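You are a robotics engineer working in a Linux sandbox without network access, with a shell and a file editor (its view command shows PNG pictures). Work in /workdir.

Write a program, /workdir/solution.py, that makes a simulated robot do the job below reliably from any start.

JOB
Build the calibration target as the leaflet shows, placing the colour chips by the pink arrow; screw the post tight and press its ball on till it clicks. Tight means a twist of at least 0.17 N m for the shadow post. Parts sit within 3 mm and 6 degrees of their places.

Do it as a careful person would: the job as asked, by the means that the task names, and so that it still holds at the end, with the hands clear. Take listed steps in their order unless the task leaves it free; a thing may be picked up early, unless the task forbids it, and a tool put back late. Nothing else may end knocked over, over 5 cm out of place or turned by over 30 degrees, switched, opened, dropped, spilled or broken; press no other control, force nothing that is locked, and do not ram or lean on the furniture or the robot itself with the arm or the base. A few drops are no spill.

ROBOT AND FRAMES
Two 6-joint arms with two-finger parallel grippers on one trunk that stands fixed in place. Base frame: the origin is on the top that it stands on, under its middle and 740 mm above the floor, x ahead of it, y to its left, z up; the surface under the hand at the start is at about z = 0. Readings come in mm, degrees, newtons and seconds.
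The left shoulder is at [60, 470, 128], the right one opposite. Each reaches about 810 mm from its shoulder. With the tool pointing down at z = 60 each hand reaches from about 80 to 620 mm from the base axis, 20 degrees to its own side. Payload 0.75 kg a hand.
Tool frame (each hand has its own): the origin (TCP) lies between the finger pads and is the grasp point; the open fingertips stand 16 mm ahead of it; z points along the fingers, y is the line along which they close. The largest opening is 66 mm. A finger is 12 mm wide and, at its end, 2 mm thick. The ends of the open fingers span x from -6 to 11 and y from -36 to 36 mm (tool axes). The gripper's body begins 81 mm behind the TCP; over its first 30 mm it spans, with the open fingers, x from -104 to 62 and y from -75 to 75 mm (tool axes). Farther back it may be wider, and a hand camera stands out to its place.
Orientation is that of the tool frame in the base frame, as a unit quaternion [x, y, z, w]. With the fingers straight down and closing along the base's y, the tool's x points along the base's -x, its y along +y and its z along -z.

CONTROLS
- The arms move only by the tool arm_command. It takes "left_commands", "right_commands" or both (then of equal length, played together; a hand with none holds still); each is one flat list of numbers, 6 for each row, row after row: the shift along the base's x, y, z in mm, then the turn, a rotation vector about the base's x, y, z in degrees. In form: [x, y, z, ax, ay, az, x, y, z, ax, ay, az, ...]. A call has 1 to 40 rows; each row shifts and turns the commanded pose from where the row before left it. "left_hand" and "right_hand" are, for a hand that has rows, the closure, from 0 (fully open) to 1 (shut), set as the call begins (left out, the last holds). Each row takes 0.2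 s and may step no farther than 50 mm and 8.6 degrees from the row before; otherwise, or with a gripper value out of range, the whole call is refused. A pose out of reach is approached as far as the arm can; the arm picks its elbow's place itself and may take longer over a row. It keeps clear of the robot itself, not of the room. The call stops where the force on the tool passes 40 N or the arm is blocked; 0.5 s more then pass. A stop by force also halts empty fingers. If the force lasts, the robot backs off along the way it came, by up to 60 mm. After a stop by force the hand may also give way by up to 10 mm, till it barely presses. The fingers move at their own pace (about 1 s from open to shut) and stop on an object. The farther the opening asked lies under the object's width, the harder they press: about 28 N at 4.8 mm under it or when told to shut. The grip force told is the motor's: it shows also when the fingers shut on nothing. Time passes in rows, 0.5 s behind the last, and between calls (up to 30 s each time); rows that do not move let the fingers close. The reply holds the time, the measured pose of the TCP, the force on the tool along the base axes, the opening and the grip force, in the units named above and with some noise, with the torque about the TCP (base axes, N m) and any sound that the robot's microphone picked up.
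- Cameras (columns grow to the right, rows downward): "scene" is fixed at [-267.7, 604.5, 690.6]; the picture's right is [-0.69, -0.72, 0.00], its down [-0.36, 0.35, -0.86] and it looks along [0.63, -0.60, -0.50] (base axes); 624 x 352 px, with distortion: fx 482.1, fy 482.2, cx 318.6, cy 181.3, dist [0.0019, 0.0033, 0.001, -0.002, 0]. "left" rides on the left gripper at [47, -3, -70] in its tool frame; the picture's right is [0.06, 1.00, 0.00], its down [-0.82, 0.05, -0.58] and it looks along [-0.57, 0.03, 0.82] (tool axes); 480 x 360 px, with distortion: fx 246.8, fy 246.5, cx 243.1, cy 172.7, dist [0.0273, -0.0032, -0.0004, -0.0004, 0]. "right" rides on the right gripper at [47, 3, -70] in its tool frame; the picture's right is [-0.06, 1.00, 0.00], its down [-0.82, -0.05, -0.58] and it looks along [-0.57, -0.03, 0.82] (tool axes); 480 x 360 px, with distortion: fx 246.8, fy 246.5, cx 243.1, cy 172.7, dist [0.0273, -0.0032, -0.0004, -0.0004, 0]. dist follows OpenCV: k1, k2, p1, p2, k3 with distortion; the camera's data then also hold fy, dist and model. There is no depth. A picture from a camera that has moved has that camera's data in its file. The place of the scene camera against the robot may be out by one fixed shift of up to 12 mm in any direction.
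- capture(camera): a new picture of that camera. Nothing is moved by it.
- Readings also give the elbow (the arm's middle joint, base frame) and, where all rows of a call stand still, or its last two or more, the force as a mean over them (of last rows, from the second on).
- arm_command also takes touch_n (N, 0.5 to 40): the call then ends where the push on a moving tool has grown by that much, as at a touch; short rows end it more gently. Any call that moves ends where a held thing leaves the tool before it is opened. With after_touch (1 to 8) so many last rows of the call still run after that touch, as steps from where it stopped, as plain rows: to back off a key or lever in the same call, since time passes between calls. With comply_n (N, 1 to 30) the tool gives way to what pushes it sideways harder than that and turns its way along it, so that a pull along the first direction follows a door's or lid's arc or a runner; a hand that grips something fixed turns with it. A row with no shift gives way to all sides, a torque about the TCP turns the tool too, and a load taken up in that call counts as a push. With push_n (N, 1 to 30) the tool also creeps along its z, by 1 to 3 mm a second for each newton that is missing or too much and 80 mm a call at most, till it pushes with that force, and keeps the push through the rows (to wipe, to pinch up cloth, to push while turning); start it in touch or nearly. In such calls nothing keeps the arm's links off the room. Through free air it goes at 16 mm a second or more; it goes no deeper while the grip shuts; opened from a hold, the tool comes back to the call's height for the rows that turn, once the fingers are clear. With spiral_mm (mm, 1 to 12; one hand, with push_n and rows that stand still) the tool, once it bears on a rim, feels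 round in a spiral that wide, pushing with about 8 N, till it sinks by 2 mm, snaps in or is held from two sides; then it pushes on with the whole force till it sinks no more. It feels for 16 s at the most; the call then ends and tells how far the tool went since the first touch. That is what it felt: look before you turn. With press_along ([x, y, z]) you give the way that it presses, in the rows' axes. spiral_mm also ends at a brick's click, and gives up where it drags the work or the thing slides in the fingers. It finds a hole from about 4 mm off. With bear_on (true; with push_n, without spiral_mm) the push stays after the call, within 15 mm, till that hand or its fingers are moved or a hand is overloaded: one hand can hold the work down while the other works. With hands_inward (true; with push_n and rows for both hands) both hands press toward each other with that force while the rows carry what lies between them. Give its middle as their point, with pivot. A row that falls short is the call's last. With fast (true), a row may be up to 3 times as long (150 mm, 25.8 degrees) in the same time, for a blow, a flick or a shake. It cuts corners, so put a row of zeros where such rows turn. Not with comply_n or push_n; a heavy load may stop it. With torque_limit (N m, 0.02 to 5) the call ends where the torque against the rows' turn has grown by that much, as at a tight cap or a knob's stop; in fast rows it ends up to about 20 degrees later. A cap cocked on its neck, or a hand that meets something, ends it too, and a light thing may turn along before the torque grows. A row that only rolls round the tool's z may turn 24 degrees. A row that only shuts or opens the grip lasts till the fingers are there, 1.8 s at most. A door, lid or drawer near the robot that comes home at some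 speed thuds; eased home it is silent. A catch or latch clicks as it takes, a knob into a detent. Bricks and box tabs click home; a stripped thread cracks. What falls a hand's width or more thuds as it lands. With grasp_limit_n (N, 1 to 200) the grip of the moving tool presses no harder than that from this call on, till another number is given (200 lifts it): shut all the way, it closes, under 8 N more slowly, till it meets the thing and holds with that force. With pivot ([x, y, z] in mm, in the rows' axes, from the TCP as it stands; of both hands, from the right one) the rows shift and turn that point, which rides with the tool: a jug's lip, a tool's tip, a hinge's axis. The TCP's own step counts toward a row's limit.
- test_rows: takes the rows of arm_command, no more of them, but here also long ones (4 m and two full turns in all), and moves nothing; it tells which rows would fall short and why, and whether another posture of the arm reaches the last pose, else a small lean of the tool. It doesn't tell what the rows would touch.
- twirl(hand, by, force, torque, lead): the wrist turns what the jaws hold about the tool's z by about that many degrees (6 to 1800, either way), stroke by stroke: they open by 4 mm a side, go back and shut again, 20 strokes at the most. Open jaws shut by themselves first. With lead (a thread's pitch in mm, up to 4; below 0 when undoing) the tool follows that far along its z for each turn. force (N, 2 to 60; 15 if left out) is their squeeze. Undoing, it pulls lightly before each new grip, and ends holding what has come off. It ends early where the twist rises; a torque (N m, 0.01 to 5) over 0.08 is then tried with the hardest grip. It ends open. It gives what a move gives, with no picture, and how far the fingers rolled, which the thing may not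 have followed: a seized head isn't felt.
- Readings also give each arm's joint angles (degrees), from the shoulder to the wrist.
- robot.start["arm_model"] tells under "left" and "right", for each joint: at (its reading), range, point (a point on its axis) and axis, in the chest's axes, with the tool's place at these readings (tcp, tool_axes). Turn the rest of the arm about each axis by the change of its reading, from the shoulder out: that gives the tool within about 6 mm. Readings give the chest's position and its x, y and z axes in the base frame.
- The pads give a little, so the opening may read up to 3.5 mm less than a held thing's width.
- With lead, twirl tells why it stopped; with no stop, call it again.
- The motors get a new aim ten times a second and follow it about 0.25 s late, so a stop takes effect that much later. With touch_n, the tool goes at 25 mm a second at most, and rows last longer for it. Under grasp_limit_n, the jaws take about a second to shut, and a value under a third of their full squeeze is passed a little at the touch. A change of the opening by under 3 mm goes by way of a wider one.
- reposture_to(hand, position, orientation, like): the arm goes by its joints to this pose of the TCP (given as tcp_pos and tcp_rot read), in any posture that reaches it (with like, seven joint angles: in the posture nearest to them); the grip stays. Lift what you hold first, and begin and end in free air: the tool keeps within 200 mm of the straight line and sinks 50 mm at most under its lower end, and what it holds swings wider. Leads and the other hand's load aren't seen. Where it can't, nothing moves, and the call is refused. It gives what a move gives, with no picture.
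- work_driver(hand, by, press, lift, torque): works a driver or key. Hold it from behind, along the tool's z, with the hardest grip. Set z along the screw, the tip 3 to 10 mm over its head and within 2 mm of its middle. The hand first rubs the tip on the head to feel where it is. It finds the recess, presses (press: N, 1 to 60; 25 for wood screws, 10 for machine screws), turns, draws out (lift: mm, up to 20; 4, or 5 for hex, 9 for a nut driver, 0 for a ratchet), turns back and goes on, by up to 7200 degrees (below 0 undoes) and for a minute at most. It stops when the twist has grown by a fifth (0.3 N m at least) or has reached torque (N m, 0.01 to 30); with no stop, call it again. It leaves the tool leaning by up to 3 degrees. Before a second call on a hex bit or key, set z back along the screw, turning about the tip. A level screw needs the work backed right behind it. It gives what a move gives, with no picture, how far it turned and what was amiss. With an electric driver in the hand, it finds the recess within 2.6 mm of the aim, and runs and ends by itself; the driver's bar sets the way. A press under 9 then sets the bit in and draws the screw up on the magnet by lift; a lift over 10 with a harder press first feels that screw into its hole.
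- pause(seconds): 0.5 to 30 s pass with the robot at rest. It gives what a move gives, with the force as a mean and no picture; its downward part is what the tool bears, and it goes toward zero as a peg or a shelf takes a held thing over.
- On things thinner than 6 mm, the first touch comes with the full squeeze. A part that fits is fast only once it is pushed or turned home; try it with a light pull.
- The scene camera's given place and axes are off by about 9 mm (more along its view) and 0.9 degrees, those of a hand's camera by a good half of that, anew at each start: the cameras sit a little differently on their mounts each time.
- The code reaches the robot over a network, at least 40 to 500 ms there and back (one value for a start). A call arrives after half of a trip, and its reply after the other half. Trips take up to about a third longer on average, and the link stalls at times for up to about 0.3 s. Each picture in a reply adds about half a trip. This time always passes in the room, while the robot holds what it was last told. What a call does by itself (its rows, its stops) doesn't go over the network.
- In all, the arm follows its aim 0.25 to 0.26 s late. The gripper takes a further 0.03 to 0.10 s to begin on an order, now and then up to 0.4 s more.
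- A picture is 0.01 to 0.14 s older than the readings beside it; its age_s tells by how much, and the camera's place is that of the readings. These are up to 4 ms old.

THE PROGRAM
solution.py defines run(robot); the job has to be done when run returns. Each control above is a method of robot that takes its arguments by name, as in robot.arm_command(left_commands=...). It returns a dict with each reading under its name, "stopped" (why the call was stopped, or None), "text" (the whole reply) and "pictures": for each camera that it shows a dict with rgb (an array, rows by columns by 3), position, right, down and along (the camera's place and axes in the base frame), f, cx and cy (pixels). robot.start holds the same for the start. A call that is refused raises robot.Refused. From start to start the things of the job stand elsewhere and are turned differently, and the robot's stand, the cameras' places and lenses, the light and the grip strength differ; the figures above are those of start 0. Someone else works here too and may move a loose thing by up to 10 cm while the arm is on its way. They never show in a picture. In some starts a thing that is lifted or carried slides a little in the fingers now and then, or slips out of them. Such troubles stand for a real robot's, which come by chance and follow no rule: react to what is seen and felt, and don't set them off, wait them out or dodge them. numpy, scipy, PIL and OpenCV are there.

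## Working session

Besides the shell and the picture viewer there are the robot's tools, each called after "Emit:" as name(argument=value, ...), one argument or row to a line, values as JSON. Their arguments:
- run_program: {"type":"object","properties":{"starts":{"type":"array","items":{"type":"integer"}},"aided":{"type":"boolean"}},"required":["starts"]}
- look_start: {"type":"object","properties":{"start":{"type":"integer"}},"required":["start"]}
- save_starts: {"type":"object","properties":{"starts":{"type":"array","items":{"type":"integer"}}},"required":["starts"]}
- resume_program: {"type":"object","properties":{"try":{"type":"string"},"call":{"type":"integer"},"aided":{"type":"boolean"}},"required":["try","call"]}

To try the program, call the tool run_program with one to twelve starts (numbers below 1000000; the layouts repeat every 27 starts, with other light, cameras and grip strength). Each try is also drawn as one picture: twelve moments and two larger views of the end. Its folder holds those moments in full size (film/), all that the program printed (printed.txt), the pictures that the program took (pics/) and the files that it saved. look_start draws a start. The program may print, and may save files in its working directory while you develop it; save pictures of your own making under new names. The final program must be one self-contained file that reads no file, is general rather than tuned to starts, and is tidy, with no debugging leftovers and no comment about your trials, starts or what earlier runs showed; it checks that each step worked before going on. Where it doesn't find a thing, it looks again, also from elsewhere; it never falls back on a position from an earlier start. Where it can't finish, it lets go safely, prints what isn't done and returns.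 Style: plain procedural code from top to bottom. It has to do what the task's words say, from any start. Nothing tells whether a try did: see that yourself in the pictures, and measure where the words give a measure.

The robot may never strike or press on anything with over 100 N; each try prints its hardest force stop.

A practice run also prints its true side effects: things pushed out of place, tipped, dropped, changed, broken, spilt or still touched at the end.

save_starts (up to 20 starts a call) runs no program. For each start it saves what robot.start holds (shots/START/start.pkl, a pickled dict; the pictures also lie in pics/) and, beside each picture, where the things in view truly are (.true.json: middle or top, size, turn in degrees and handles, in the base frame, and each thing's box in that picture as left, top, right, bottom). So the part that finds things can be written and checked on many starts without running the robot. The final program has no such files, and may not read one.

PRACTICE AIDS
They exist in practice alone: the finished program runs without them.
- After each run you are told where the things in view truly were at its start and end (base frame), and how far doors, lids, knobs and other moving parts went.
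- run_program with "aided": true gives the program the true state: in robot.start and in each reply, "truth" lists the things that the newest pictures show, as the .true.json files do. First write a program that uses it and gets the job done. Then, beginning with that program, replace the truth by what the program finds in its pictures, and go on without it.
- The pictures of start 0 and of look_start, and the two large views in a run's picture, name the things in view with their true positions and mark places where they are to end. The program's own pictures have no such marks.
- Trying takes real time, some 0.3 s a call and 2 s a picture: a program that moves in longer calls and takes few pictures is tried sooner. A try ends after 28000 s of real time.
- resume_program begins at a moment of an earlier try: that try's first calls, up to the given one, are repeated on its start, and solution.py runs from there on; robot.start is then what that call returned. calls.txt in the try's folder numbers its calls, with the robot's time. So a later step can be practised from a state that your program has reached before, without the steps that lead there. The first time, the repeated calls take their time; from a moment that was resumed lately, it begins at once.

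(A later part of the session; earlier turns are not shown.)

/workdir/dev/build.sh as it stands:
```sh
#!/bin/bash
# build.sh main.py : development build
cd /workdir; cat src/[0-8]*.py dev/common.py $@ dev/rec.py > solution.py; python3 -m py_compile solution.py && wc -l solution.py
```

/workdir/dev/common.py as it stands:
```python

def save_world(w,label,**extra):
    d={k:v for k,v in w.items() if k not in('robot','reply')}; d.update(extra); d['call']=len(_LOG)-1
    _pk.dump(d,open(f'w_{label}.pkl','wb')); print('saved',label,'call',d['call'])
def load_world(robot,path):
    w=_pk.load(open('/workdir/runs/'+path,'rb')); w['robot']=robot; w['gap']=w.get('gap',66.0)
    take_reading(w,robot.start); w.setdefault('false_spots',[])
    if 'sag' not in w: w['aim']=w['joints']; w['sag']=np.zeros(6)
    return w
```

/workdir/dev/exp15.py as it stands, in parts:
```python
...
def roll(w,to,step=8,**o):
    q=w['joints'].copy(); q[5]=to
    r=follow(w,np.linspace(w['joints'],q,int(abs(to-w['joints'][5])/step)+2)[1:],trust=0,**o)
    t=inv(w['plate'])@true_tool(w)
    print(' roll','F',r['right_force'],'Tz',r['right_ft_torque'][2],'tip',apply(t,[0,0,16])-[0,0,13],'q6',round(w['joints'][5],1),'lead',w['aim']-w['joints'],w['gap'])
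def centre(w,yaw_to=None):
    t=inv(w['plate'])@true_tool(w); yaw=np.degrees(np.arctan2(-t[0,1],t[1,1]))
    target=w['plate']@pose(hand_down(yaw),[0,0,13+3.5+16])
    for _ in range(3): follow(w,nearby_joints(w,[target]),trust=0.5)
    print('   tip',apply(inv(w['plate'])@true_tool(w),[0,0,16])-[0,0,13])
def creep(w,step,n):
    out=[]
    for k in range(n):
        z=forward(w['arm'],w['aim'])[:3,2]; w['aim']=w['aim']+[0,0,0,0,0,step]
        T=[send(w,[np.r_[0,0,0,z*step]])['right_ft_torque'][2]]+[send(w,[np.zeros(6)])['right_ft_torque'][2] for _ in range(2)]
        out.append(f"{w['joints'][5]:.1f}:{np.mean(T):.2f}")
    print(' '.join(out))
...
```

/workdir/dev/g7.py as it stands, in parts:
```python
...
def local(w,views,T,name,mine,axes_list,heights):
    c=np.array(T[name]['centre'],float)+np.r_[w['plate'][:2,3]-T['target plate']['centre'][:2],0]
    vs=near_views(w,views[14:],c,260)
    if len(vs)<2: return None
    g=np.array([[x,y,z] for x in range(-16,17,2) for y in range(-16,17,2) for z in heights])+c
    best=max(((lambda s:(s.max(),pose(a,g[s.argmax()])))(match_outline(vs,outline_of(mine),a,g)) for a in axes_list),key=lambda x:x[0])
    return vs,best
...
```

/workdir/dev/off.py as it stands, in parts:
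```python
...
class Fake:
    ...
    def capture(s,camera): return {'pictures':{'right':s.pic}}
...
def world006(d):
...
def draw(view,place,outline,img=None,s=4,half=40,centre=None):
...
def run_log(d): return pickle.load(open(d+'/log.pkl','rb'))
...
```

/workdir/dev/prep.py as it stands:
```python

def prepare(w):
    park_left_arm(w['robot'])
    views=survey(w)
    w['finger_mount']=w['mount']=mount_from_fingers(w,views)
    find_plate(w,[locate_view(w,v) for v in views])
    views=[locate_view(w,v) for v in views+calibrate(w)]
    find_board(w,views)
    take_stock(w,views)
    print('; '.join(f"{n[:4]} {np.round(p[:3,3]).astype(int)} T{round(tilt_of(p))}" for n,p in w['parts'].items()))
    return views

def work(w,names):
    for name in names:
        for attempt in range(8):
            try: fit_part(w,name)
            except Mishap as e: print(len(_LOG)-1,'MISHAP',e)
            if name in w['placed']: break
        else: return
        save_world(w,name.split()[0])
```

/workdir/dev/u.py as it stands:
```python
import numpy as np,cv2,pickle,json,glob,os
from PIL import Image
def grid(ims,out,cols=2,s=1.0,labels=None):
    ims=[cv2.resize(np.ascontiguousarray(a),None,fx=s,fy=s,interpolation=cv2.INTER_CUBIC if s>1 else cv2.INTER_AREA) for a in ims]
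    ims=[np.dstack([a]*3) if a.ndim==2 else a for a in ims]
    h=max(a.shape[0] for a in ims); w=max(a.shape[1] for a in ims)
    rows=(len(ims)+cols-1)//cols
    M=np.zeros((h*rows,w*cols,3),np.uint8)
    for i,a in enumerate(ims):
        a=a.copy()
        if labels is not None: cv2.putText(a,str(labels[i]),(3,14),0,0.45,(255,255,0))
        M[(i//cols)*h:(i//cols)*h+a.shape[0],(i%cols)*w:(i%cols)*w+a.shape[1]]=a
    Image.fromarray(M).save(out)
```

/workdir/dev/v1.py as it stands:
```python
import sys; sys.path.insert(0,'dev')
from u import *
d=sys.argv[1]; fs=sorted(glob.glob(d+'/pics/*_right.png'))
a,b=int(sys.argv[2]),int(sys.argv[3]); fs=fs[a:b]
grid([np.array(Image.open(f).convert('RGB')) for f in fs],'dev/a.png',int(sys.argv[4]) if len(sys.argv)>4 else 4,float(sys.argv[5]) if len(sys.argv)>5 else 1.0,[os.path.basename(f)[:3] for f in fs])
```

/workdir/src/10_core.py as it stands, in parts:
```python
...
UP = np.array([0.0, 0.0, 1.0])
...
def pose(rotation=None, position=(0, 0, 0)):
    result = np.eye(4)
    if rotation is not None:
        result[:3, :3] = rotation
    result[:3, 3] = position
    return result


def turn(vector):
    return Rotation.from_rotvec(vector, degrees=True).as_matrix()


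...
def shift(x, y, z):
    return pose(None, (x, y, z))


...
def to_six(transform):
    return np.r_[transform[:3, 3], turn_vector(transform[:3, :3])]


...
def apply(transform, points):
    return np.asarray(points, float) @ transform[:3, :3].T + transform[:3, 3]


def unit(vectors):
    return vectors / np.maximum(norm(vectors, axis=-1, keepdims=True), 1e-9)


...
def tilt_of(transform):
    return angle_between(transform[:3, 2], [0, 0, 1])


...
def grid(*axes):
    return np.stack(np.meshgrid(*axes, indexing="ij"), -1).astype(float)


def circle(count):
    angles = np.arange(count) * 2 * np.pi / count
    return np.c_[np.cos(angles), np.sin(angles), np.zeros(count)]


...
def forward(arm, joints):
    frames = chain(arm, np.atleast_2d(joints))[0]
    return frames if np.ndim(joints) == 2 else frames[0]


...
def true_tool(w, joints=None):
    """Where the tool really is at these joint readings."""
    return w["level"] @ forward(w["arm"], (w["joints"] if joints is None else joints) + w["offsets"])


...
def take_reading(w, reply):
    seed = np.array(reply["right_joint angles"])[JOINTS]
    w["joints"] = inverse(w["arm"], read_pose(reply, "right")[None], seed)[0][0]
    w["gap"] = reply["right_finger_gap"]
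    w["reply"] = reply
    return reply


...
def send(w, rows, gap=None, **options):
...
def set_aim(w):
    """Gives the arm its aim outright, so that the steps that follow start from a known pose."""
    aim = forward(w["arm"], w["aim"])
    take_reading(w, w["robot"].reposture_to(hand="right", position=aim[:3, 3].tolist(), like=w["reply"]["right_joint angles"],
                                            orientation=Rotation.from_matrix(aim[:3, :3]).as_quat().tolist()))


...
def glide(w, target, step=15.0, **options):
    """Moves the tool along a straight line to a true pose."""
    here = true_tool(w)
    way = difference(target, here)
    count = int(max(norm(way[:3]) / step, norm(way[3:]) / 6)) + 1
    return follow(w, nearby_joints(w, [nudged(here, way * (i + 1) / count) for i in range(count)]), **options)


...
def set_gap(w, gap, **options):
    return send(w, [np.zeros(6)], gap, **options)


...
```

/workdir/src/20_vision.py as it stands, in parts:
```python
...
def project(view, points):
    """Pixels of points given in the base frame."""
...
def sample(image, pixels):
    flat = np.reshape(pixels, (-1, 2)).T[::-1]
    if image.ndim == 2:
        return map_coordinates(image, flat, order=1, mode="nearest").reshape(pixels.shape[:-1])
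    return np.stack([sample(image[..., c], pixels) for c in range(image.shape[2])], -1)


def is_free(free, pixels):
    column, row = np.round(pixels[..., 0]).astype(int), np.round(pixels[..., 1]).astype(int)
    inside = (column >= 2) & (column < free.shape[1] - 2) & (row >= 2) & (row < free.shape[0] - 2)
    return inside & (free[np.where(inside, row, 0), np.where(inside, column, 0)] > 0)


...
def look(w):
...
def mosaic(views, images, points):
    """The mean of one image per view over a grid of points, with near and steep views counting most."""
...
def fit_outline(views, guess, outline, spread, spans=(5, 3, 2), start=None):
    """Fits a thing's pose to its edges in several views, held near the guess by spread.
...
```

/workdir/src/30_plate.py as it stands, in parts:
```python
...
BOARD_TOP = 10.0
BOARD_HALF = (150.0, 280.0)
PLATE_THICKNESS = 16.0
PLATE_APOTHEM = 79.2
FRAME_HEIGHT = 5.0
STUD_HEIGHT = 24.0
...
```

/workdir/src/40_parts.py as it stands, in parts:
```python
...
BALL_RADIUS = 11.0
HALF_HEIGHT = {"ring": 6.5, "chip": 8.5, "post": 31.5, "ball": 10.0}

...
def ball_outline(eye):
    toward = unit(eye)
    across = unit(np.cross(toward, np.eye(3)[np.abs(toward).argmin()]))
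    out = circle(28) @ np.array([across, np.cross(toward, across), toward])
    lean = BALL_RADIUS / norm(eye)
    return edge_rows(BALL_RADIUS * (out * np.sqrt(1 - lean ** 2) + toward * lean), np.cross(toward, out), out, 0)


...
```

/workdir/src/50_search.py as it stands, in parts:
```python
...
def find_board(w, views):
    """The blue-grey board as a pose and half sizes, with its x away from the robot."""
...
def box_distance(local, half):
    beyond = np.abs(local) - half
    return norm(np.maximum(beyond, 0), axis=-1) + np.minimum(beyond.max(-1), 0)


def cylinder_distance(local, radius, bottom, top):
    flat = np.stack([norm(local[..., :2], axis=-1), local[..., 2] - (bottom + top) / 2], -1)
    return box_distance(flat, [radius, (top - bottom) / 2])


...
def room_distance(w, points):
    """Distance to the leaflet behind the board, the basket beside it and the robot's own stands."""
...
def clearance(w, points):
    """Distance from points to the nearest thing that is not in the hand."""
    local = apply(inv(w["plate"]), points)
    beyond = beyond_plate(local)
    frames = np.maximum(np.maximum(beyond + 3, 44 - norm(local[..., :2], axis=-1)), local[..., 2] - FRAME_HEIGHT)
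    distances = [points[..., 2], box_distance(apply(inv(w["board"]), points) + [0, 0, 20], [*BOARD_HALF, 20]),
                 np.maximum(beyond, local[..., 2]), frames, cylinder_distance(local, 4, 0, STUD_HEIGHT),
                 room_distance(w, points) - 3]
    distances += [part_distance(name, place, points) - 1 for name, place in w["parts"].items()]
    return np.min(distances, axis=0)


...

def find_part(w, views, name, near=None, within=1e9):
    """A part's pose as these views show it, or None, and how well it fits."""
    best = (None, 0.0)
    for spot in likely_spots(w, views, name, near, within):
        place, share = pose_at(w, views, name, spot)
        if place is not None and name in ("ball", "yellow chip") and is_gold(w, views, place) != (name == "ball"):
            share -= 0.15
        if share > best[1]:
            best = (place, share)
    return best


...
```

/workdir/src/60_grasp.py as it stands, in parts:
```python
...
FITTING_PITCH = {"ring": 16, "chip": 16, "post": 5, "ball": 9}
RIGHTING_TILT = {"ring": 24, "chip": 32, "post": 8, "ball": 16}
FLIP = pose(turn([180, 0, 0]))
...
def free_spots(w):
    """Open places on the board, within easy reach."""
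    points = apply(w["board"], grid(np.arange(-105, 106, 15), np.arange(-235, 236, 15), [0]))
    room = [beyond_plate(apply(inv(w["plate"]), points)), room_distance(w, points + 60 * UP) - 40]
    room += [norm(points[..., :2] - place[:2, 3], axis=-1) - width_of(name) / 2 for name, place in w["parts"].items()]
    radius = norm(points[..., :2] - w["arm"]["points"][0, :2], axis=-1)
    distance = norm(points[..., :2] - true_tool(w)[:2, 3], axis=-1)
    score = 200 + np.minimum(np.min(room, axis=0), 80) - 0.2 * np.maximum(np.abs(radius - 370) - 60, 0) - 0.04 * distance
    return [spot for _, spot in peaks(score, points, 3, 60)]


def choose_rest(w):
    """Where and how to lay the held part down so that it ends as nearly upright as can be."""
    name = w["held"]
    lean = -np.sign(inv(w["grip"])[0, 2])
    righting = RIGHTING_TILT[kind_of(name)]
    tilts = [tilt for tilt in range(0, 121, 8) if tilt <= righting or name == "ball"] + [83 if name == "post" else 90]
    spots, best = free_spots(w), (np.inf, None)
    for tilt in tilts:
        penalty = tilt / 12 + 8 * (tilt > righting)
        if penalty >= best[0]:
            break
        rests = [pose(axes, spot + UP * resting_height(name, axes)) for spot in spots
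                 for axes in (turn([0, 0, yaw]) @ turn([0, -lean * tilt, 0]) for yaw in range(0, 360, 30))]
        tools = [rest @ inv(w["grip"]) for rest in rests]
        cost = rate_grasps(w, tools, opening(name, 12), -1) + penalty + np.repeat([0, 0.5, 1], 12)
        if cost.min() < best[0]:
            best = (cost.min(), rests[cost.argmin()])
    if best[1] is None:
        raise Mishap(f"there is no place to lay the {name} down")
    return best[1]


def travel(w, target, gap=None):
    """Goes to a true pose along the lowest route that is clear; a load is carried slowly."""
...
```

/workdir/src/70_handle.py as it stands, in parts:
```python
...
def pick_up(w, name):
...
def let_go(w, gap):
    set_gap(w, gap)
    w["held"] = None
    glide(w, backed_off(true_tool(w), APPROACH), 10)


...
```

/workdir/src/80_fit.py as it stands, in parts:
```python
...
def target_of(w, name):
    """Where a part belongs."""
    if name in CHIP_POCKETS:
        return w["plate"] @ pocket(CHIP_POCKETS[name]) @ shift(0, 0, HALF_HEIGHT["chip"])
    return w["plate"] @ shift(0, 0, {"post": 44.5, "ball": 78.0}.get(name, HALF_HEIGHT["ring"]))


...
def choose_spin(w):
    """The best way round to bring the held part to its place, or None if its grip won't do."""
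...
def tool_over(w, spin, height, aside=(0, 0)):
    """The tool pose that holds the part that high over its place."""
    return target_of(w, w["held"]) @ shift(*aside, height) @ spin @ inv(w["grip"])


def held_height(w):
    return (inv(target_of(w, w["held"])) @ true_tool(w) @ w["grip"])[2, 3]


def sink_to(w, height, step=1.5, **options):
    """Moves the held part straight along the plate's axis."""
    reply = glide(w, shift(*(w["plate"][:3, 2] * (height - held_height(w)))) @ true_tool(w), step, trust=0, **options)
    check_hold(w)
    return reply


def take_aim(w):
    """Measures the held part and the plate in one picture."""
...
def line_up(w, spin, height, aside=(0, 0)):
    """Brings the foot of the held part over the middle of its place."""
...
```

Emit:
resume_program(
  try="023_start25",
  call=339,
)

```text
start 25: the program ran to its end; ended at 896 s after 183 calls; force stops 0; side effects: none; picture: runs/024_start25/film.png
truly, at the start (base frame, mm): target plate middle [360.0, -187.0, 30.0], turned -90.0 degrees; black target ring middle [469.0, -351.0, 17.0], turned -152.0 degrees; grey target ring middle [174.0, -297.0, 7.0], turned 153.0 degrees; white target ring middle [397.0, -370.0, 17.0], turned 1.0 degrees; red colour chip middle [403.0, 22.0, 19.0], turned 111.0 degrees; orange colour chip middle [312.0, -4.0, 19.0], turned 129.0 degrees; yellow colour chip middle [294.0, 45.0, 19.0], turned 178.0 degrees; green colour chip middle [457.0, -31.0, 19.0], turned 147.0 degrees; blue colour chip middle [350.0, -47.0, 19.0], turned -96.0 degrees; purple colour chip middle [191.0, -46.0, 9.0], turned -42.0 degrees; shadow post middle [254.0, -502.0, 42.0], turned 145.0 degrees; post ball middle [217.0, -399.0, 20.0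], turned 13.0 degrees; blue t-shirt middle [508.0, 408.0, 39.0], its own corners (two of the hem, then the upper outer ends) [[569.0, 434.0, 5.0], [518.0, 386.0, 5.0], [401.0, 419.0, 5.0], [484.0, 448.0, 5.0]], the middle of its top edge [492.0, 429.0, 82.0], 17% lying open; laundry basket middle [490.0, 288.0, 38.0], turned -180.0 degrees; orange t-shirt middle [480.0, 189.0, 39.0], its own corners (two of the hem, then the upper outer ends) [[475.0, 108.0, 6.0], [457.0, 184.0, 5.0], [578.0, 206.0, 5.0], [407.0, 128.0, 7.0]], the middle of its top edge [533.0, 281.0, 6.0], 17% lying open; target kit board middle [360.0, -232.0, 8.0], turned -90.0 degrees
truly, at the end (base frame, mm): target plate middle [361.0, -187.0, 30.0], turned -90.0 degrees; black target ring middle [361.0, -187.0, 32.0], turned -166.0 degrees; grey target ring middle [360.0, -188.0, 33.0], turned 151.0 degrees; white target ring middle [360.0, -188.0, 33.0], turned 30.0 degrees; red colour chip middle [421.0, -187.0, 35.0], turned 180.0 degrees; orange colour chip middle [331.0, -239.0, 35.0], turned 150.0 degrees; yellow colour chip middle [331.0, -135.0, 35.0], turned 120.0 degrees; green colour chip middle [391.0, -239.0, 35.0], turned 120.0 degrees; blue colour chip middle [391.0, -136.0, 35.0], turned -120.0 degrees; purple colour chip middle [301.0, -187.0, 35.0], turned 0.0 degrees; shadow post middle [361.0, -187.0, 70.0], turned -23.0 degrees; post ball middle [217.0, -399.0, 20.0], turned 13.0 degrees; target kit board middle [360.0, -232.0, 8.0], turned -90.0 degrees; blue t-shirt middle [508.0, 408.0, 39.0], its own corners (two of the hem, then the upper outer ends) [[569.0, 434.0, 5.0], [518.0, 386.0, 5.0], [401.0, 419.0, 5.0], [484.0, 448.0, 5.0]], the middle of its top edge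 [492.0, 429.0, 82.0], 17% lying open; leaflet middle [630.0, -188.0, 133.0], turned -90.0 degrees; laundry basket middle [490.0, 288.0, 38.0], turned -180.0 degrees
123.1:-0.07 122.2:-0.07 121.5:-0.09 120.7:-0.09
120.9:0.03 121.8:0.02 122.9:0.06 123.6:0.02
   tip [-2.29 -1.05  8.04]
122.0:-0.20 119.9:-0.18 118.3:0.01 116.6:-0.04 115.1:-0.06 113.4:-0.05 112.1:-0.10 110.3:-0.14 108.9:-0.18 107.6:-0.22 106.5:-0.23 104.1:-0.19 103.5:-0.23 102.0:-0.24 99.8:-0.20 98.7:-0.26 97.1:-0.27 95.4:-0.16 93.8:-0.20 92.5:-0.11
   tip [-0.64 -0.49  4.61]
94.4:0.12 96.0:0.14 97.4:0.08 98.7:0.10 100.6:0.06 101.9:0.12 103.4:0.14 104.7:0.23 106.4:0.20 107.6:0.28 109.4:0.28 110.3:0.32 112.5:0.25 113.5:0.33 115.7:0.27 117.1:0.25 118.7:0.24 120.5:0.10 122.1:0.16 123.4:0.22 124.5:0.30 126.3:0.21 127.8:0.23 129.3:0.25 130.7:0.27 132.3:0.24 133.5:0.24 135.4:0.22
   tip [ 0.93 -0.11  2.36]
   [stopped] 183 twirl the twist at the wrist rose to the torque asked for
['t: 896.0', 'right_tcp_pos: [358.5, -176.3, 61.1]', 'right_tcp_rot: [0.713, 0.701, 0.014, -0.01]', 'right_force: [0.3, -1.1, -0.1]', 'right_mean force: [-0.86, -0.76, -0.22]', 'right_ft_torque: [0.05, -0.01, -0.08]', 'right_finger_gap: 65.6', 'right_grip_force: 0.0', 'right_joint angles: [43.9, 17.2, 0.0, 99.8, 1.4, 61.3, 134.2]', 'fingers rolled: 6.0', 'strokes: 3', 'stopped: the twist at the wrist rose to the torque asked for']
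cpu 0.7 calls 183
```

```bash
cd /workdir && python3 - <<'EOF'
s=open('dev/exp15.py').read()
s=s[:s.index('def creep')]+'''def yaw(w):
    t=w['robot'].capture(camera='right')['truth']
    t=t['things'] if isinstance(t,dict) and 'things' in t else t
    if isinstance(t,dict): t=[x for v in t.values() for x in (v['things'] if isinstance(v,dict) else v)]
    return [x['yaw'] for x in t if x['name']=='shadow post'][0]
def creep(w,step,n):
    out=[]
    for k in range(n):
        z=forward(w['arm'],w['aim'])[:3,2]; w['aim']=w['aim']+[0,0,0,0,0,step]
        T=[send(w,[np.r_[0,0,0,z*step]])['right_ft_torque'][2]]+[send(w,[np.zeros(6)])['right_ft_torque'][2] for _ in range(2)]
        out.append(f"{w['joints'][5]:.0f}:{np.mean(T):.2f}:{yaw(w):.0f}")
    print(' '.join(out))
def tw(w,**k):
    r=take_reading(w,w['robot'].twirl(hand='right',**k)); w['aim']=w['joints']
    print(k,r['t'],r.get('fingers rolled'),r.get('strokes'),r['stopped'],'tip',apply(inv(w['plate'])@true_tool(w),[0,0,16])-[0,0,13],'yaw',yaw(w))
def run(robot):
    w=load_world(robot,'023_start25/w_snug.pkl'); w['aim']=w['joints']+w['sag']
    set_gap(w,36); set_aim(w); centre(w); set_gap(w,0)
    roll(w,60); creep(w,3,20)
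    set_gap(w,36); roll(w,0); centre(w); print(yaw(w))
    for tq in (0.2,0.25,0.3,0.4):
        tw(w,by=30,force=30,torque=tq,lead=1.25); set_aim(w); centre(w)
'''
open('dev/exp16.py','w').write(s)
EOF
dev/build.sh dev/prep.py dev/exp16.py
```

```text
1538 solution.py
```

Emit:
resume_program(
  try="023_start25",
  call=322,
  aided=true,
)

```text
start 25: the program ran to its end; ended at 874 s after 117 calls; force stops 0; side effects: none; picture: runs/025_start25/film.png
truly, at the start (base frame, mm): target plate middle [360.0, -187.0, 30.0], turned -90.0 degrees; black target ring middle [469.0, -351.0, 17.0], turned -152.0 degrees; grey target ring middle [174.0, -297.0, 7.0], turned 153.0 degrees; white target ring middle [397.0, -370.0, 17.0], turned 1.0 degrees; red colour chip middle [403.0, 22.0, 19.0], turned 111.0 degrees; orange colour chip middle [312.0, -4.0, 19.0], turned 129.0 degrees; yellow colour chip middle [294.0, 45.0, 19.0], turned 178.0 degrees; green colour chip middle [457.0, -31.0, 19.0], turned 147.0 degrees; blue colour chip middle [350.0, -47.0, 19.0], turned -96.0 degrees; purple colour chip middle [191.0, -46.0, 9.0], turned -42.0 degrees; shadow post middle [254.0, -502.0, 42.0], turned 145.0 degrees; post ball middle [217.0, -399.0, 20.0], turned 13.0 degrees; blue t-shirt middle [508.0, 408.0, 39.0], its own corners (two of the hem, then the upper outer ends) [[569.0, 434.0, 5.0], [518.0, 386.0, 5.0], [401.0, 419.0, 5.0], [484.0, 448.0, 5.0]], the middle of its top edge [492.0, 429.0, 82.0], 17% lying open; laundry basket middle [490.0, 288.0, 38.0], turned -180.0 degrees; orange t-shirt middle [480.0, 189.0, 39.0], its own corners (two of the hem, then the upper outer ends) [[475.0, 108.0, 6.0], [457.0, 184.0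, 5.0], [578.0, 206.0, 5.0], [407.0, 128.0, 7.0]], the middle of its top edge [533.0, 281.0, 6.0], 17% lying open; target kit board middle [360.0, -232.0, 8.0], turned -90.0 degrees
truly, at the end (base frame, mm): target plate middle [360.0, -187.0, 30.0], turned -90.0 degrees; black target ring middle [361.0, -187.0, 32.0], turned -167.0 degrees; grey target ring middle [361.0, -187.0, 33.0], turned 148.0 degrees; white target ring middle [361.0, -186.0, 33.0], turned 30.0 degrees; red colour chip middle [421.0, -187.0, 35.0], turned 180.0 degrees; orange colour chip middle [330.0, -239.0, 35.0], turned 150.0 degrees; yellow colour chip middle [330.0, -135.0, 35.0], turned 120.0 degrees; green colour chip middle [391.0, -239.0, 35.0], turned 120.0 degrees; blue colour chip middle [390.0, -135.0, 35.0], turned -120.0 degrees; purple colour chip middle [300.0, -187.0, 35.0], turned 0.0 degrees; shadow post middle [360.0, -187.0, 70.0], turned -18.0 degrees; post ball middle [217.0, -399.0, 20.0], turned 13.0 degrees; target kit board middle [360.0, -232.0, 8.0], turned -90.0 degrees; blue t-shirt middle [508.0, 408.0, 39.0], its own corners (two of the hem, then the upper outer ends) [[569.0, 434.0, 5.0], [518.0, 386.0, 5.0], [401.0, 419.0, 5.0], [484.0, 448.0, 5.0]], the middle of its top edge [492.0, 429.0, 82.0], 17% lying open; leaflet middle [630.0, -188.0, 133.0], turned -90.0 degrees; laundry basket middle [490.0, 288.0, 38.0], turned -180.0 degrees
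   tip [0.28 0.6  4.05]
 roll F [3.1, 3.1, 0.1] Tz 0.13 tip [0.43 0.16 3.34] q6 59.5 lead [-0.09 -1.   -0.23  0.06  0.15  0.67] 23.1
63:0.10:28 66:0.05:25 69:0.04:22 72:0.09:19 75:0.04:16 78:0.09:13 81:0.14:10 83:0.14:7 86:0.14:4 90:0.09:1 92:0.18:-2 96:0.19:-5 99:0.24:-8 101:0.24:-10 105:0.25:-13 108:0.33:-15 111:0.34:-16 113:0.36:-17 116:0.31:-17 120:0.27:-18
 roll F [0.1, 1.0, -0.4] Tz -0.06 tip [ 3.71 -0.02  3.19] q6 0.0 lead [-0.16 -0.84 -0.51 -0.04 -0.28 -0.24] 35.7
   tip [-0.6   0.51  3.75]
-18.0
   [stopped] 94 twirl the twist at the wrist rose to the torque asked for
{'by': 30, 'force': 30, 'torque': 0.2, 'lead': 1.25} 753.9 8.0 2 the twist at the wrist rose to the torque asked for tip [-1.47 -0.45 -0.36] yaw -14.0
   tip [-1.02  0.18  4.02]
   [stopped] 100 twirl the twist at the wrist rose to the torque asked for
{'by': 30, 'force': 30, 'torque': 0.25, 'lead': 1.25} 778.6 29.0 2 the twist at the wrist rose to the torque asked for tip [-0.09 -2.05  1.13] yaw -17.0
   tip [-0.9  -0.32  4.01]
   [stopped] 106 twirl the arm has no room for the strokes
{'by': 30, 'force': 30, 'torque': 0.3, 'lead': 1.25} 820.7 2.0 3 the arm has no room for the strokes tip [1.59 0.47 4.79] yaw -17.0
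   tip [1.44 0.54 4.56]
{'by': 30, 'force': 30, 'torque': 0.4, 'lead': 1.25} 868.9 30.0 3 None tip [-0.56  3.22  7.25] yaw -18.0
   tip [-0.52  0.77  2.41]
cpu 0.7 calls 117
```

```bash
cd /workdir && cat > dev/exp17.py <<'EOF'

def run(robot):
    w=load_world(robot,'023_start25/w_snug.pkl'); w['aim']=w['joints']+w['sag']
    set_aim(w)
    w['parts']['post']=target_of(w,'post'); w['placed'].append('post')
    glide(w,shift(0,0,75)@true_tool(w))
    save_world(w,'post')
    pick_up(w,'ball')
    spin=choose_spin(w)
    travel(w, tool_over(w, spin, 22))
    take_aim(w)
    line_up(w,spin,9.5)
    save_world(w,'over',spin=spin)
    z=w['plate'][:3,2]
    sink_to(w,6,1.0)
    for k in range(10):
        r=glide(w,shift(0,0,-(1.5+k*1.2))@true_tool(w),1.0,trust=0)
        print(k,round(held_height(w),2),r['right_force'],w['gap'],to_six(inv(target_of(w,'ball'))@true_tool(w)@w['grip']@inv(spin))[:2],[l for l in r['text'].split('\n') if not l.startswith(('left_','chest','right','t:'))])
        if held_height(w)<-1: break
    take_aim(w); print(held_height(w))
    let_go(w,30); look(w)
EOF
dev/build.sh dev/prep.py dev/exp17.py
```

```text
1521 solution.py
```

Emit:
resume_program(
  try="025_start25",
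  call=439,
)

```text
start 25: the program ran to its end; ended at 941 s after 34 calls; force stops 0; side effects: none; picture: runs/026_start25/film.png
truly, at the start (base frame, mm): target plate middle [360.0, -187.0, 30.0], turned -90.0 degrees; black target ring middle [469.0, -351.0, 17.0], turned -152.0 degrees; grey target ring middle [174.0, -297.0, 7.0], turned 153.0 degrees; white target ring middle [397.0, -370.0, 17.0], turned 1.0 degrees; red colour chip middle [403.0, 22.0, 19.0], turned 111.0 degrees; orange colour chip middle [312.0, -4.0, 19.0], turned 129.0 degrees; yellow colour chip middle [294.0, 45.0, 19.0], turned 178.0 degrees; green colour chip middle [457.0, -31.0, 19.0], turned 147.0 degrees; blue colour chip middle [350.0, -47.0, 19.0], turned -96.0 degrees; purple colour chip middle [191.0, -46.0, 9.0], turned -42.0 degrees; shadow post middle [254.0, -502.0, 42.0], turned 145.0 degrees; post ball middle [217.0, -399.0, 20.0], turned 13.0 degrees; blue t-shirt middle [508.0, 408.0, 39.0], its own corners (two of the hem, then the upper outer ends) [[569.0, 434.0, 5.0], [518.0, 386.0, 5.0], [401.0, 419.0, 5.0], [484.0, 448.0, 5.0]], the middle of its top edge [492.0, 429.0, 82.0], 17% lying open; laundry basket middle [490.0, 288.0, 38.0], turned -180.0 degrees; orange t-shirt middle [480.0, 189.0, 39.0], its own corners (two of the hem, then the upper outer ends) [[475.0, 108.0, 6.0], [457.0, 184.0, 5.0], [578.0, 206.0, 5.0], [407.0, 128.0, 7.0]], the middle of its top edge [533.0, 281.0, 6.0], 17% lying open; target kit board middle [360.0, -232.0, 8.0], turned -90.0 degrees
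truly, at the end (base frame, mm): target plate middle [360.0, -187.0, 30.0], turned -90.0 degrees; black target ring middle [361.0, -187.0, 32.0], turned -167.0 degrees; grey target ring middle [361.0, -186.0, 33.0], turned 148.0 degrees; white target ring middle [362.0, -186.0, 33.0], turned 30.0 degrees; red colour chip middle [421.0, -187.0, 35.0], turned 180.0 degrees; orange colour chip middle [330.0, -239.0, 35.0], turned 150.0 degrees; yellow colour chip middle [331.0, -135.0, 35.0], turned 120.0 degrees; green colour chip middle [391.0, -239.0, 35.0], turned 120.0 degrees; blue colour chip middle [391.0, -135.0, 35.0], turned -120.0 degrees; purple colour chip middle [301.0, -187.0, 35.0], turned 0.0 degrees; shadow post middle [360.0, -187.0, 70.0], turned -18.0 degrees; post ball middle [360.0, -187.0, 105.0], turned 28.0 degrees; target kit board middle [360.0, -232.0, 8.0], turned -90.0 degrees; blue t-shirt middle [508.0, 408.0, 39.0], its own corners (two of the hem, then the upper outer ends) [[569.0, 434.0, 5.0], [518.0, 386.0, 5.0], [401.0, 419.0, 5.0], [484.0, 448.0, 5.0]], the middle of its top edge [492.0, 429.0, 82.0], 17% lying open; leaflet middle [630.0, -188.0, 133.0], turned -90.0 degrees; laundry basket middle [490.0, 288.0, 38.0], turned -180.0 degrees
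saved post call 2
saved over call 20
0 5.16 [-0.7, 1.4, 2.1] 20.1 [-0.    0.22] []
1 3.16 [-0.3, 0.0, 3.1] 20.1 [-0.43 -0.12] []
   [text] 24 heard: snap
2 0.46 [-0.4, 0.9, 4.5] 20.1 [-0.26 -0.25] ['heard: snap']
3 -0.36 [-1.5, 0.1, 12.8] 20.1 [-0.14 -0.21] []
4 -0.37 [-2.8, -0.5, 14.8] 20.1 [-0.17 -0.23] []
5 -0.5 [-2.6, -2.4, 16.6] 20.1 [-0.24 -0.11] []
6 -0.55 [-3.9, -2.6, 16.9] 20.1 [-0.32 -0.12] []
7 -0.9 [-4.9, -2.6, 18.3] 20.1 [-0.45 -0.23] []
8 -1.56 [-5.6, -3.3, 19.2] 20.1 [-0.66 -0.4 ] []
-1.1063168070987572
cpu 0.9 calls 34
```

```bash
cd /workdir/dev && python3 show.py 026; python3 - <<'EOF'
from off import *
L,N=run_log('/workdir/runs/026_start25'); print({k:v for k,v in L[24][2].items() if not k.startswith(('left','right','chest','text'))})
EOF
cd ..; python3 dev/v1.py runs/026_start25 0 12 4 0.66
```

```text
4 locate ball 0.73 (array([ 211.2, -400.1,   18.6]), 0, array([ 0.1, -0.8, -1.6]))
6 pregrasp ball 0.79 0.9 (array([-0.2,  0.7,  0.7]), 0) pitch 0.0 gap 38.0
10 descended ball {'miss': array([-1.39, -0.16, -0.24])}
11 closed ball {'gap': 20.1}
14 grip ball 0.93 [-0.   0.2  0.   0.   0.   0. ] | 0.91 [-0.5  0.1  0.9 -0.  -0.  -0. ] at [-0.3  0.2  9.6]
14 plate 0.92 68 [ 0.3  0.  -0.   0.  -0.  -0.1]
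20 grip ball 0.98 [-0.1  0.   0.   0.   0.   0. ] | 0.94 [-0.5  0.   0.7 -0.  -0.  -0. ] at [-0.4  0.2  9.6]
20 plate 0.92 67 [ 0.3  0.   0.1  0.  -0.  -0. ]
20 line_up ball {'miss': array([0.52, 0.3 ]), 'height': 8.94}
31 grip ball 0.92 [-0.2 -0.  -0.3 -0.  -0.  -0. ] | 0.85 [-0.5  0.   0.1 -0.  -0.  -0. ] at [-0.6  0.2  9.3]
31 plate 0.92 62 [-0.4  0.1 -0.4  0.  -0.  -0. ]
{'stopped': None, 't': 919.7, 'heard': 'snap', 'pictures': {}}
```

View /workdir/dev/a.png

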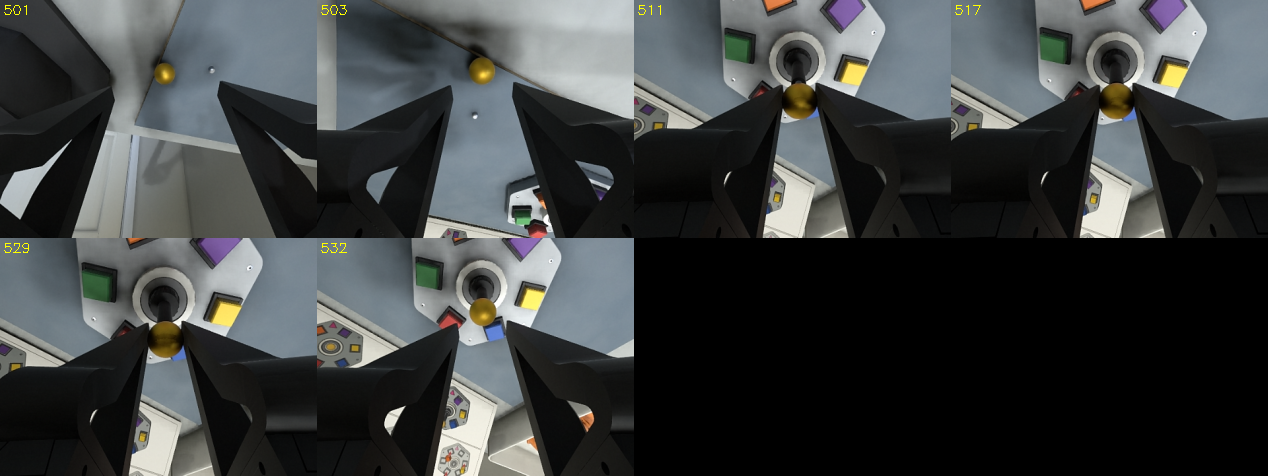

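```bash
cd /workdir/dev && cat > t5.py <<'EOF'
from off import *
ims=[]
for s in (12,13,18,5,14,22):
    w,views,T=world006(f'/workdir/runs/006_start{s}')
    find_board(w,views)
    pts=apply(w['board'],grid(np.arange(-160,160,0.8),np.arange(-290,290,0.8),[0])[:,:,0])
    m=np.stack([mosaic(views,[v['rgb'][...,c] for v in views],pts) for c in range(3)],-1)
    ims.append(np.uint8(np.clip(m,0,255)))
    if s==12:
        ball=find_part(w,views,'ball')[0]; print(ball[:3,3],T['post ball'])
        B=[]
        for v in views:
            if is_free(v['free'],project(v,ball[:3,3])): B.append(draw(v,ball,lambda e:ball_outline(e)[:1],s=5,half=24))
        montage(B,'b.png',6,1.0)
montage(ims,'a.png',2,1.0)
EOF
python3 t5.py
```

```text
[ 421.58 -545.97   10.65] {'name': 'post ball', 'centre': [412.0, -544.0, 10.0], 'size': [22.0, 22.0, 20.0], 'yaw': -33.0, 'tilt': 146, 'foot_top_z': [-7.0, 27.0]}
```

View /workdir/dev/a.png

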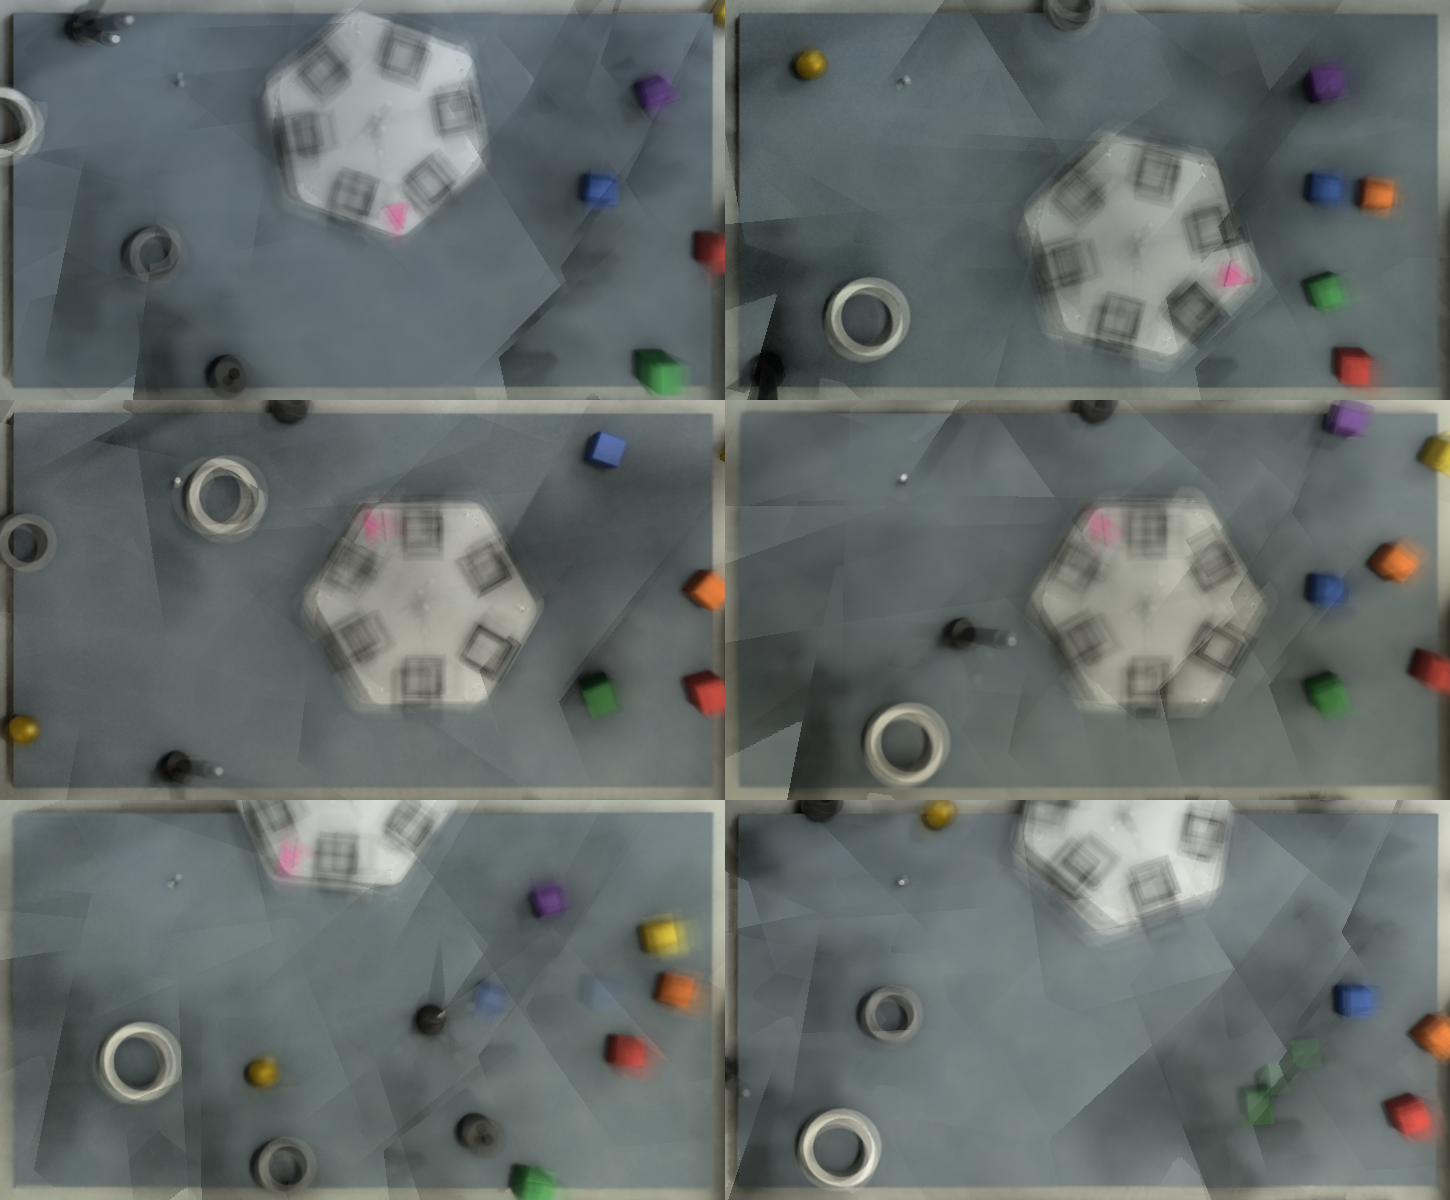

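View /workdir/dev/b.png

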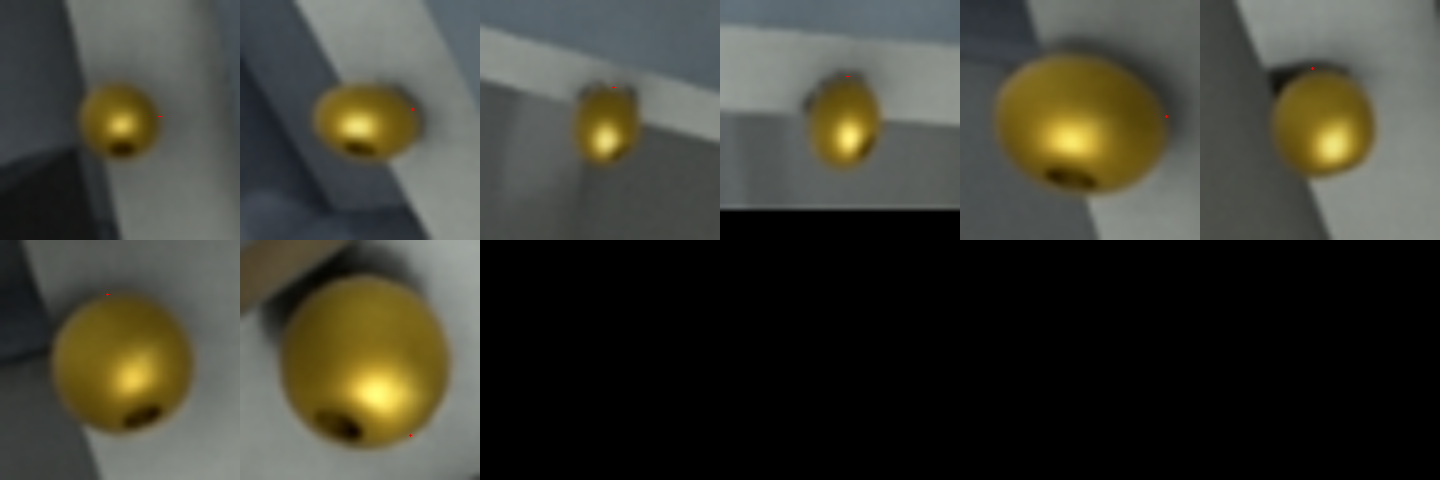

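```bash
cd /workdir && python3 - <<'EOF'
def sub(p,old,new,count=1):
    s=open(p).read(); assert old in s,(p,old); open(p,'w').write(s.replace(old,new,count))
def between(p,a,b,new):
    s=open(p).read(); i=s.index(a); j=s.index(b,i) if b else len(s); open(p,'w').write(s[:i]+new+s[j:])

sub('src/40_parts.py','"ball": 10.0}','"ball": 9.0}')
sub('src/30_plate.py','BOARD_HALF = (150.0, 280.0)\n','BOARD_HALF = (150.0, 280.0)\nBOARD_PIN = (-97.0, -148.0, 0.0)\n')
p='src/50_search.py'
between(p,'    distances = [points[..., 2], box_distance','    distances += [','''    on_board = apply(inv(w["board"]), points)
    distances = [points[..., 2], box_distance(on_board + 20 * UP, [*BOARD_HALF, 20]),
                 cylinder_distance(on_board - BOARD_PIN, 3.5, 0, 6), np.maximum(beyond, local[..., 2]), frames,
                 cylinder_distance(local, 4, 0, STUD_HEIGHT), room_distance(w, points) - 3]
''')
sub(p,'def find_part(','''def turned_to_hole(views, place):
    """The ball's pose by its dark hole; where no view shows the hole, it is underneath."""
    axes = turn(np.vstack([tilt * circle(int(72 * np.sin(np.radians(tilt))) or 1) for tilt in range(40, 181, 5)]))
    points = place[:3, 3] + (np.vstack([1.3 * circle(4), 5 * circle(8)]) - 9.5 * UP) @ axes.transpose(0, 2, 1)
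    total, weight = 0.0, 0.1
    for view in views:
        pixels = project(view, points)
        light = np.log(sample(view["colour"][..., 0], pixels) + 10)
        facing = -axes[:, :, 2] @ unit(view["camera"][:3, 3] - place[:3, 3])
        trust = np.maximum(facing - 0.25, 0) * is_free(view["free"], pixels).all(1)
        total, weight = total + trust * (np.sort(light[:, 4:])[:, :4].mean(1) - light[:, :4].mean(1)), weight + trust
    darkness = total / weight
    note("hole", darkness=darkness.max(), tilt=tilt_of(axes[darkness.argmax()]), hole=-axes[darkness.argmax()][:, 2])
    return pose(axes[darkness.argmax()] if darkness.max() > 0.2 else None, place[:3, 3])


def find_part(''')
p='src/60_grasp.py'
sub(p,'"post": 8, "ball": 16}','"post": 16, "ball": 16}')
sub(p,'''    room += [norm(points[..., :2] - place''','''    room.append(norm(points - apply(w["board"], BOARD_PIN), axis=-1) + 10)
    room += [norm(points[..., :2] - place''')
sub(p,'''[tilt for tilt in range(0, 121, 8) if tilt <= righting or name == "ball"] + [83 if name == "post" else 90]''','''[*range(0, righting + 1, 8), *{"post": [83], "ball": [88, 104, 120]}.get(name, [90])]''')
EOF
cd dev && cat > t6.py <<'EOF'
from off import *
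def note(k,**n): print(k,{a:np.round(b,2) for a,b in n.items()})
for s in (12,13,18,5,14,22):
    w,views,T=world006(f'/workdir/runs/006_start{s}')
    find_board(w,views)
    ball=find_part(w,views,'ball')[0]; print(s,ball[:3,3],T['post ball']['tilt'])
    near=[v for v in views if norm(v['camera'][:3,3]-ball[:3,3])<330 and is_free(v['free'],project(v,ball[:3,3]))]
    for v in near: 
        b=fit_outline([v],ball,ball_outline,[2]*6,(3,2,2))[0]
        print('   ',v['name'],round(norm(v['camera'][:3,3]-ball[:3,3])),end=' '); turned_to_hole([v],b)
    turned_to_hole(near,ball)
EOF
python3 t6.py
```

```text
12 [ 421.58 -545.97   10.65] 146
    047 246     052 273     100 192     103 160 13 [ 252.54 -457.75   18.6 ] 0
    101 200     104 173 18 [ 454.52 -517.61   19.12] 0
    050 289     097 297     102 194     104 155 5 [ 192.96 -118.48    8.54] 0
    037 329     042 256     047 228     098 176     106 194     108 158 14 [ 422.47 -320.98   17.51] 0
    047 177     049 163     054 219     097 281     102 200     104 158 22 [ 217.71 -353.57   19.27] 0
    016 291     019 290     021 235     031 247     044 219     101 191     104 169 
```

```bash
cd /workdir/dev && sed -i 's/^def note(k,\*\*n): print(k,{a:np.round(b,2) for a,b in n.items()})/import off\noff.note=lambda k,**n: print(k,[np.round(b,2) for a,b in n.items()])/' t6.py && python3 t6.py
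```

```text
12 [ 421.58 -545.97   10.65] 146
    047 246 hole [0.18, 145.0, array([0.56, 0.11, 0.82])]
    052 273 hole [0.02, 100.0, array([-0.26,  0.95,  0.17])]
    100 192 hole [0.36, 145.0, array([0.54, 0.19, 0.82])]
    103 160 hole [0.45, 145.0, array([0.5 , 0.27, 0.82])]
hole [0.39, 145.0, array([0.54, 0.19, 0.82])]
13 [ 252.54 -457.75   18.6 ] 0
    101 200 hole [0.0, 40.0, array([-0.  ,  0.64, -0.77])]
    104 173 hole [0.0, 40.0, array([-0.  ,  0.64, -0.77])]
hole [0.0, 40.0, array([-0.  ,  0.64, -0.77])]
18 [ 454.52 -517.61   19.12] 0
    050 289 hole [0.05, 125.0, array([-0.26, -0.78,  0.57])]
    097 297 hole [0.01, 140.0, array([ 0.26, -0.59,  0.77])]
    102 194 hole [0.0, 135.0, array([ 0.42, -0.57,  0.71])]
    104 155 hole [0.0, 40.0, array([-0.  ,  0.64, -0.77])]
hole [0.0, 40.0, array([-0.  ,  0.64, -0.77])]
5 [ 192.96 -118.48    8.54] 0
    037 329 hole [0.03, 130.0, array([-0.13, -0.75,  0.64])]
    042 256 hole [0.01, 115.0, array([ 0.85, -0.32,  0.42])]
    047 228 hole [0.07, 125.0, array([-0.68, -0.46,  0.57])]
    098 176 hole [0.02, 145.0, array([-0.52, -0.23,  0.82])]
    106 194 hole [0.0, 40.0, array([-0.  ,  0.64, -0.77])]
    108 158 hole [0.02, 125.0, array([-0.72, -0.38,  0.57])]
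hole [0.0, 40.0, array([-0.  ,  0.64, -0.77])]
14 [ 422.47 -320.98   17.51] 0
    047 177 hole [0.0, 40.0, array([-0.  ,  0.64, -0.77])]
    049 163 hole [0.0, 40.0, array([-0.  ,  0.64, -0.77])]
    054 219 hole [0.0, 40.0, array([-0.  ,  0.64, -0.77])]
    097 281 hole [0.0, 40.0, array([-0.  ,  0.64, -0.77])]
    102 200 hole [0.0, 40.0, array([-0.  ,  0.64, -0.77])]
    104 158 hole [0.0, 40.0, array([-0.  ,  0.64, -0.77])]
hole [0.0, 40.0, array([-0.  ,  0.64, -0.77])]
22 [ 217.71 -353.57   19.27] 0
    016 291 hole [0.0, 115.0, array([-0.85, -0.32,  0.42])]
    019 290 hole [0.0, 40.0, array([-0.  ,  0.64, -0.77])]
    021 235 hole [0.0, 120.0, array([-0.86, -0.04,  0.5 ])]
    031 247 hole [0.04, 145.0, array([-0.55, -0.15,  0.82])]
    044 219 hole [0.02, 110.0, array([-0.87, -0.36,  0.34])]
    101 191 hole [0.05, 140.0, array([-0.41, -0.5 ,  0.77])]
    104 169 hole [0.0, 40.0, array([-0.  ,  0.64, -0.77])]
hole [0.0, 85.0, array([-0.85, -0.52, -0.09])]
```

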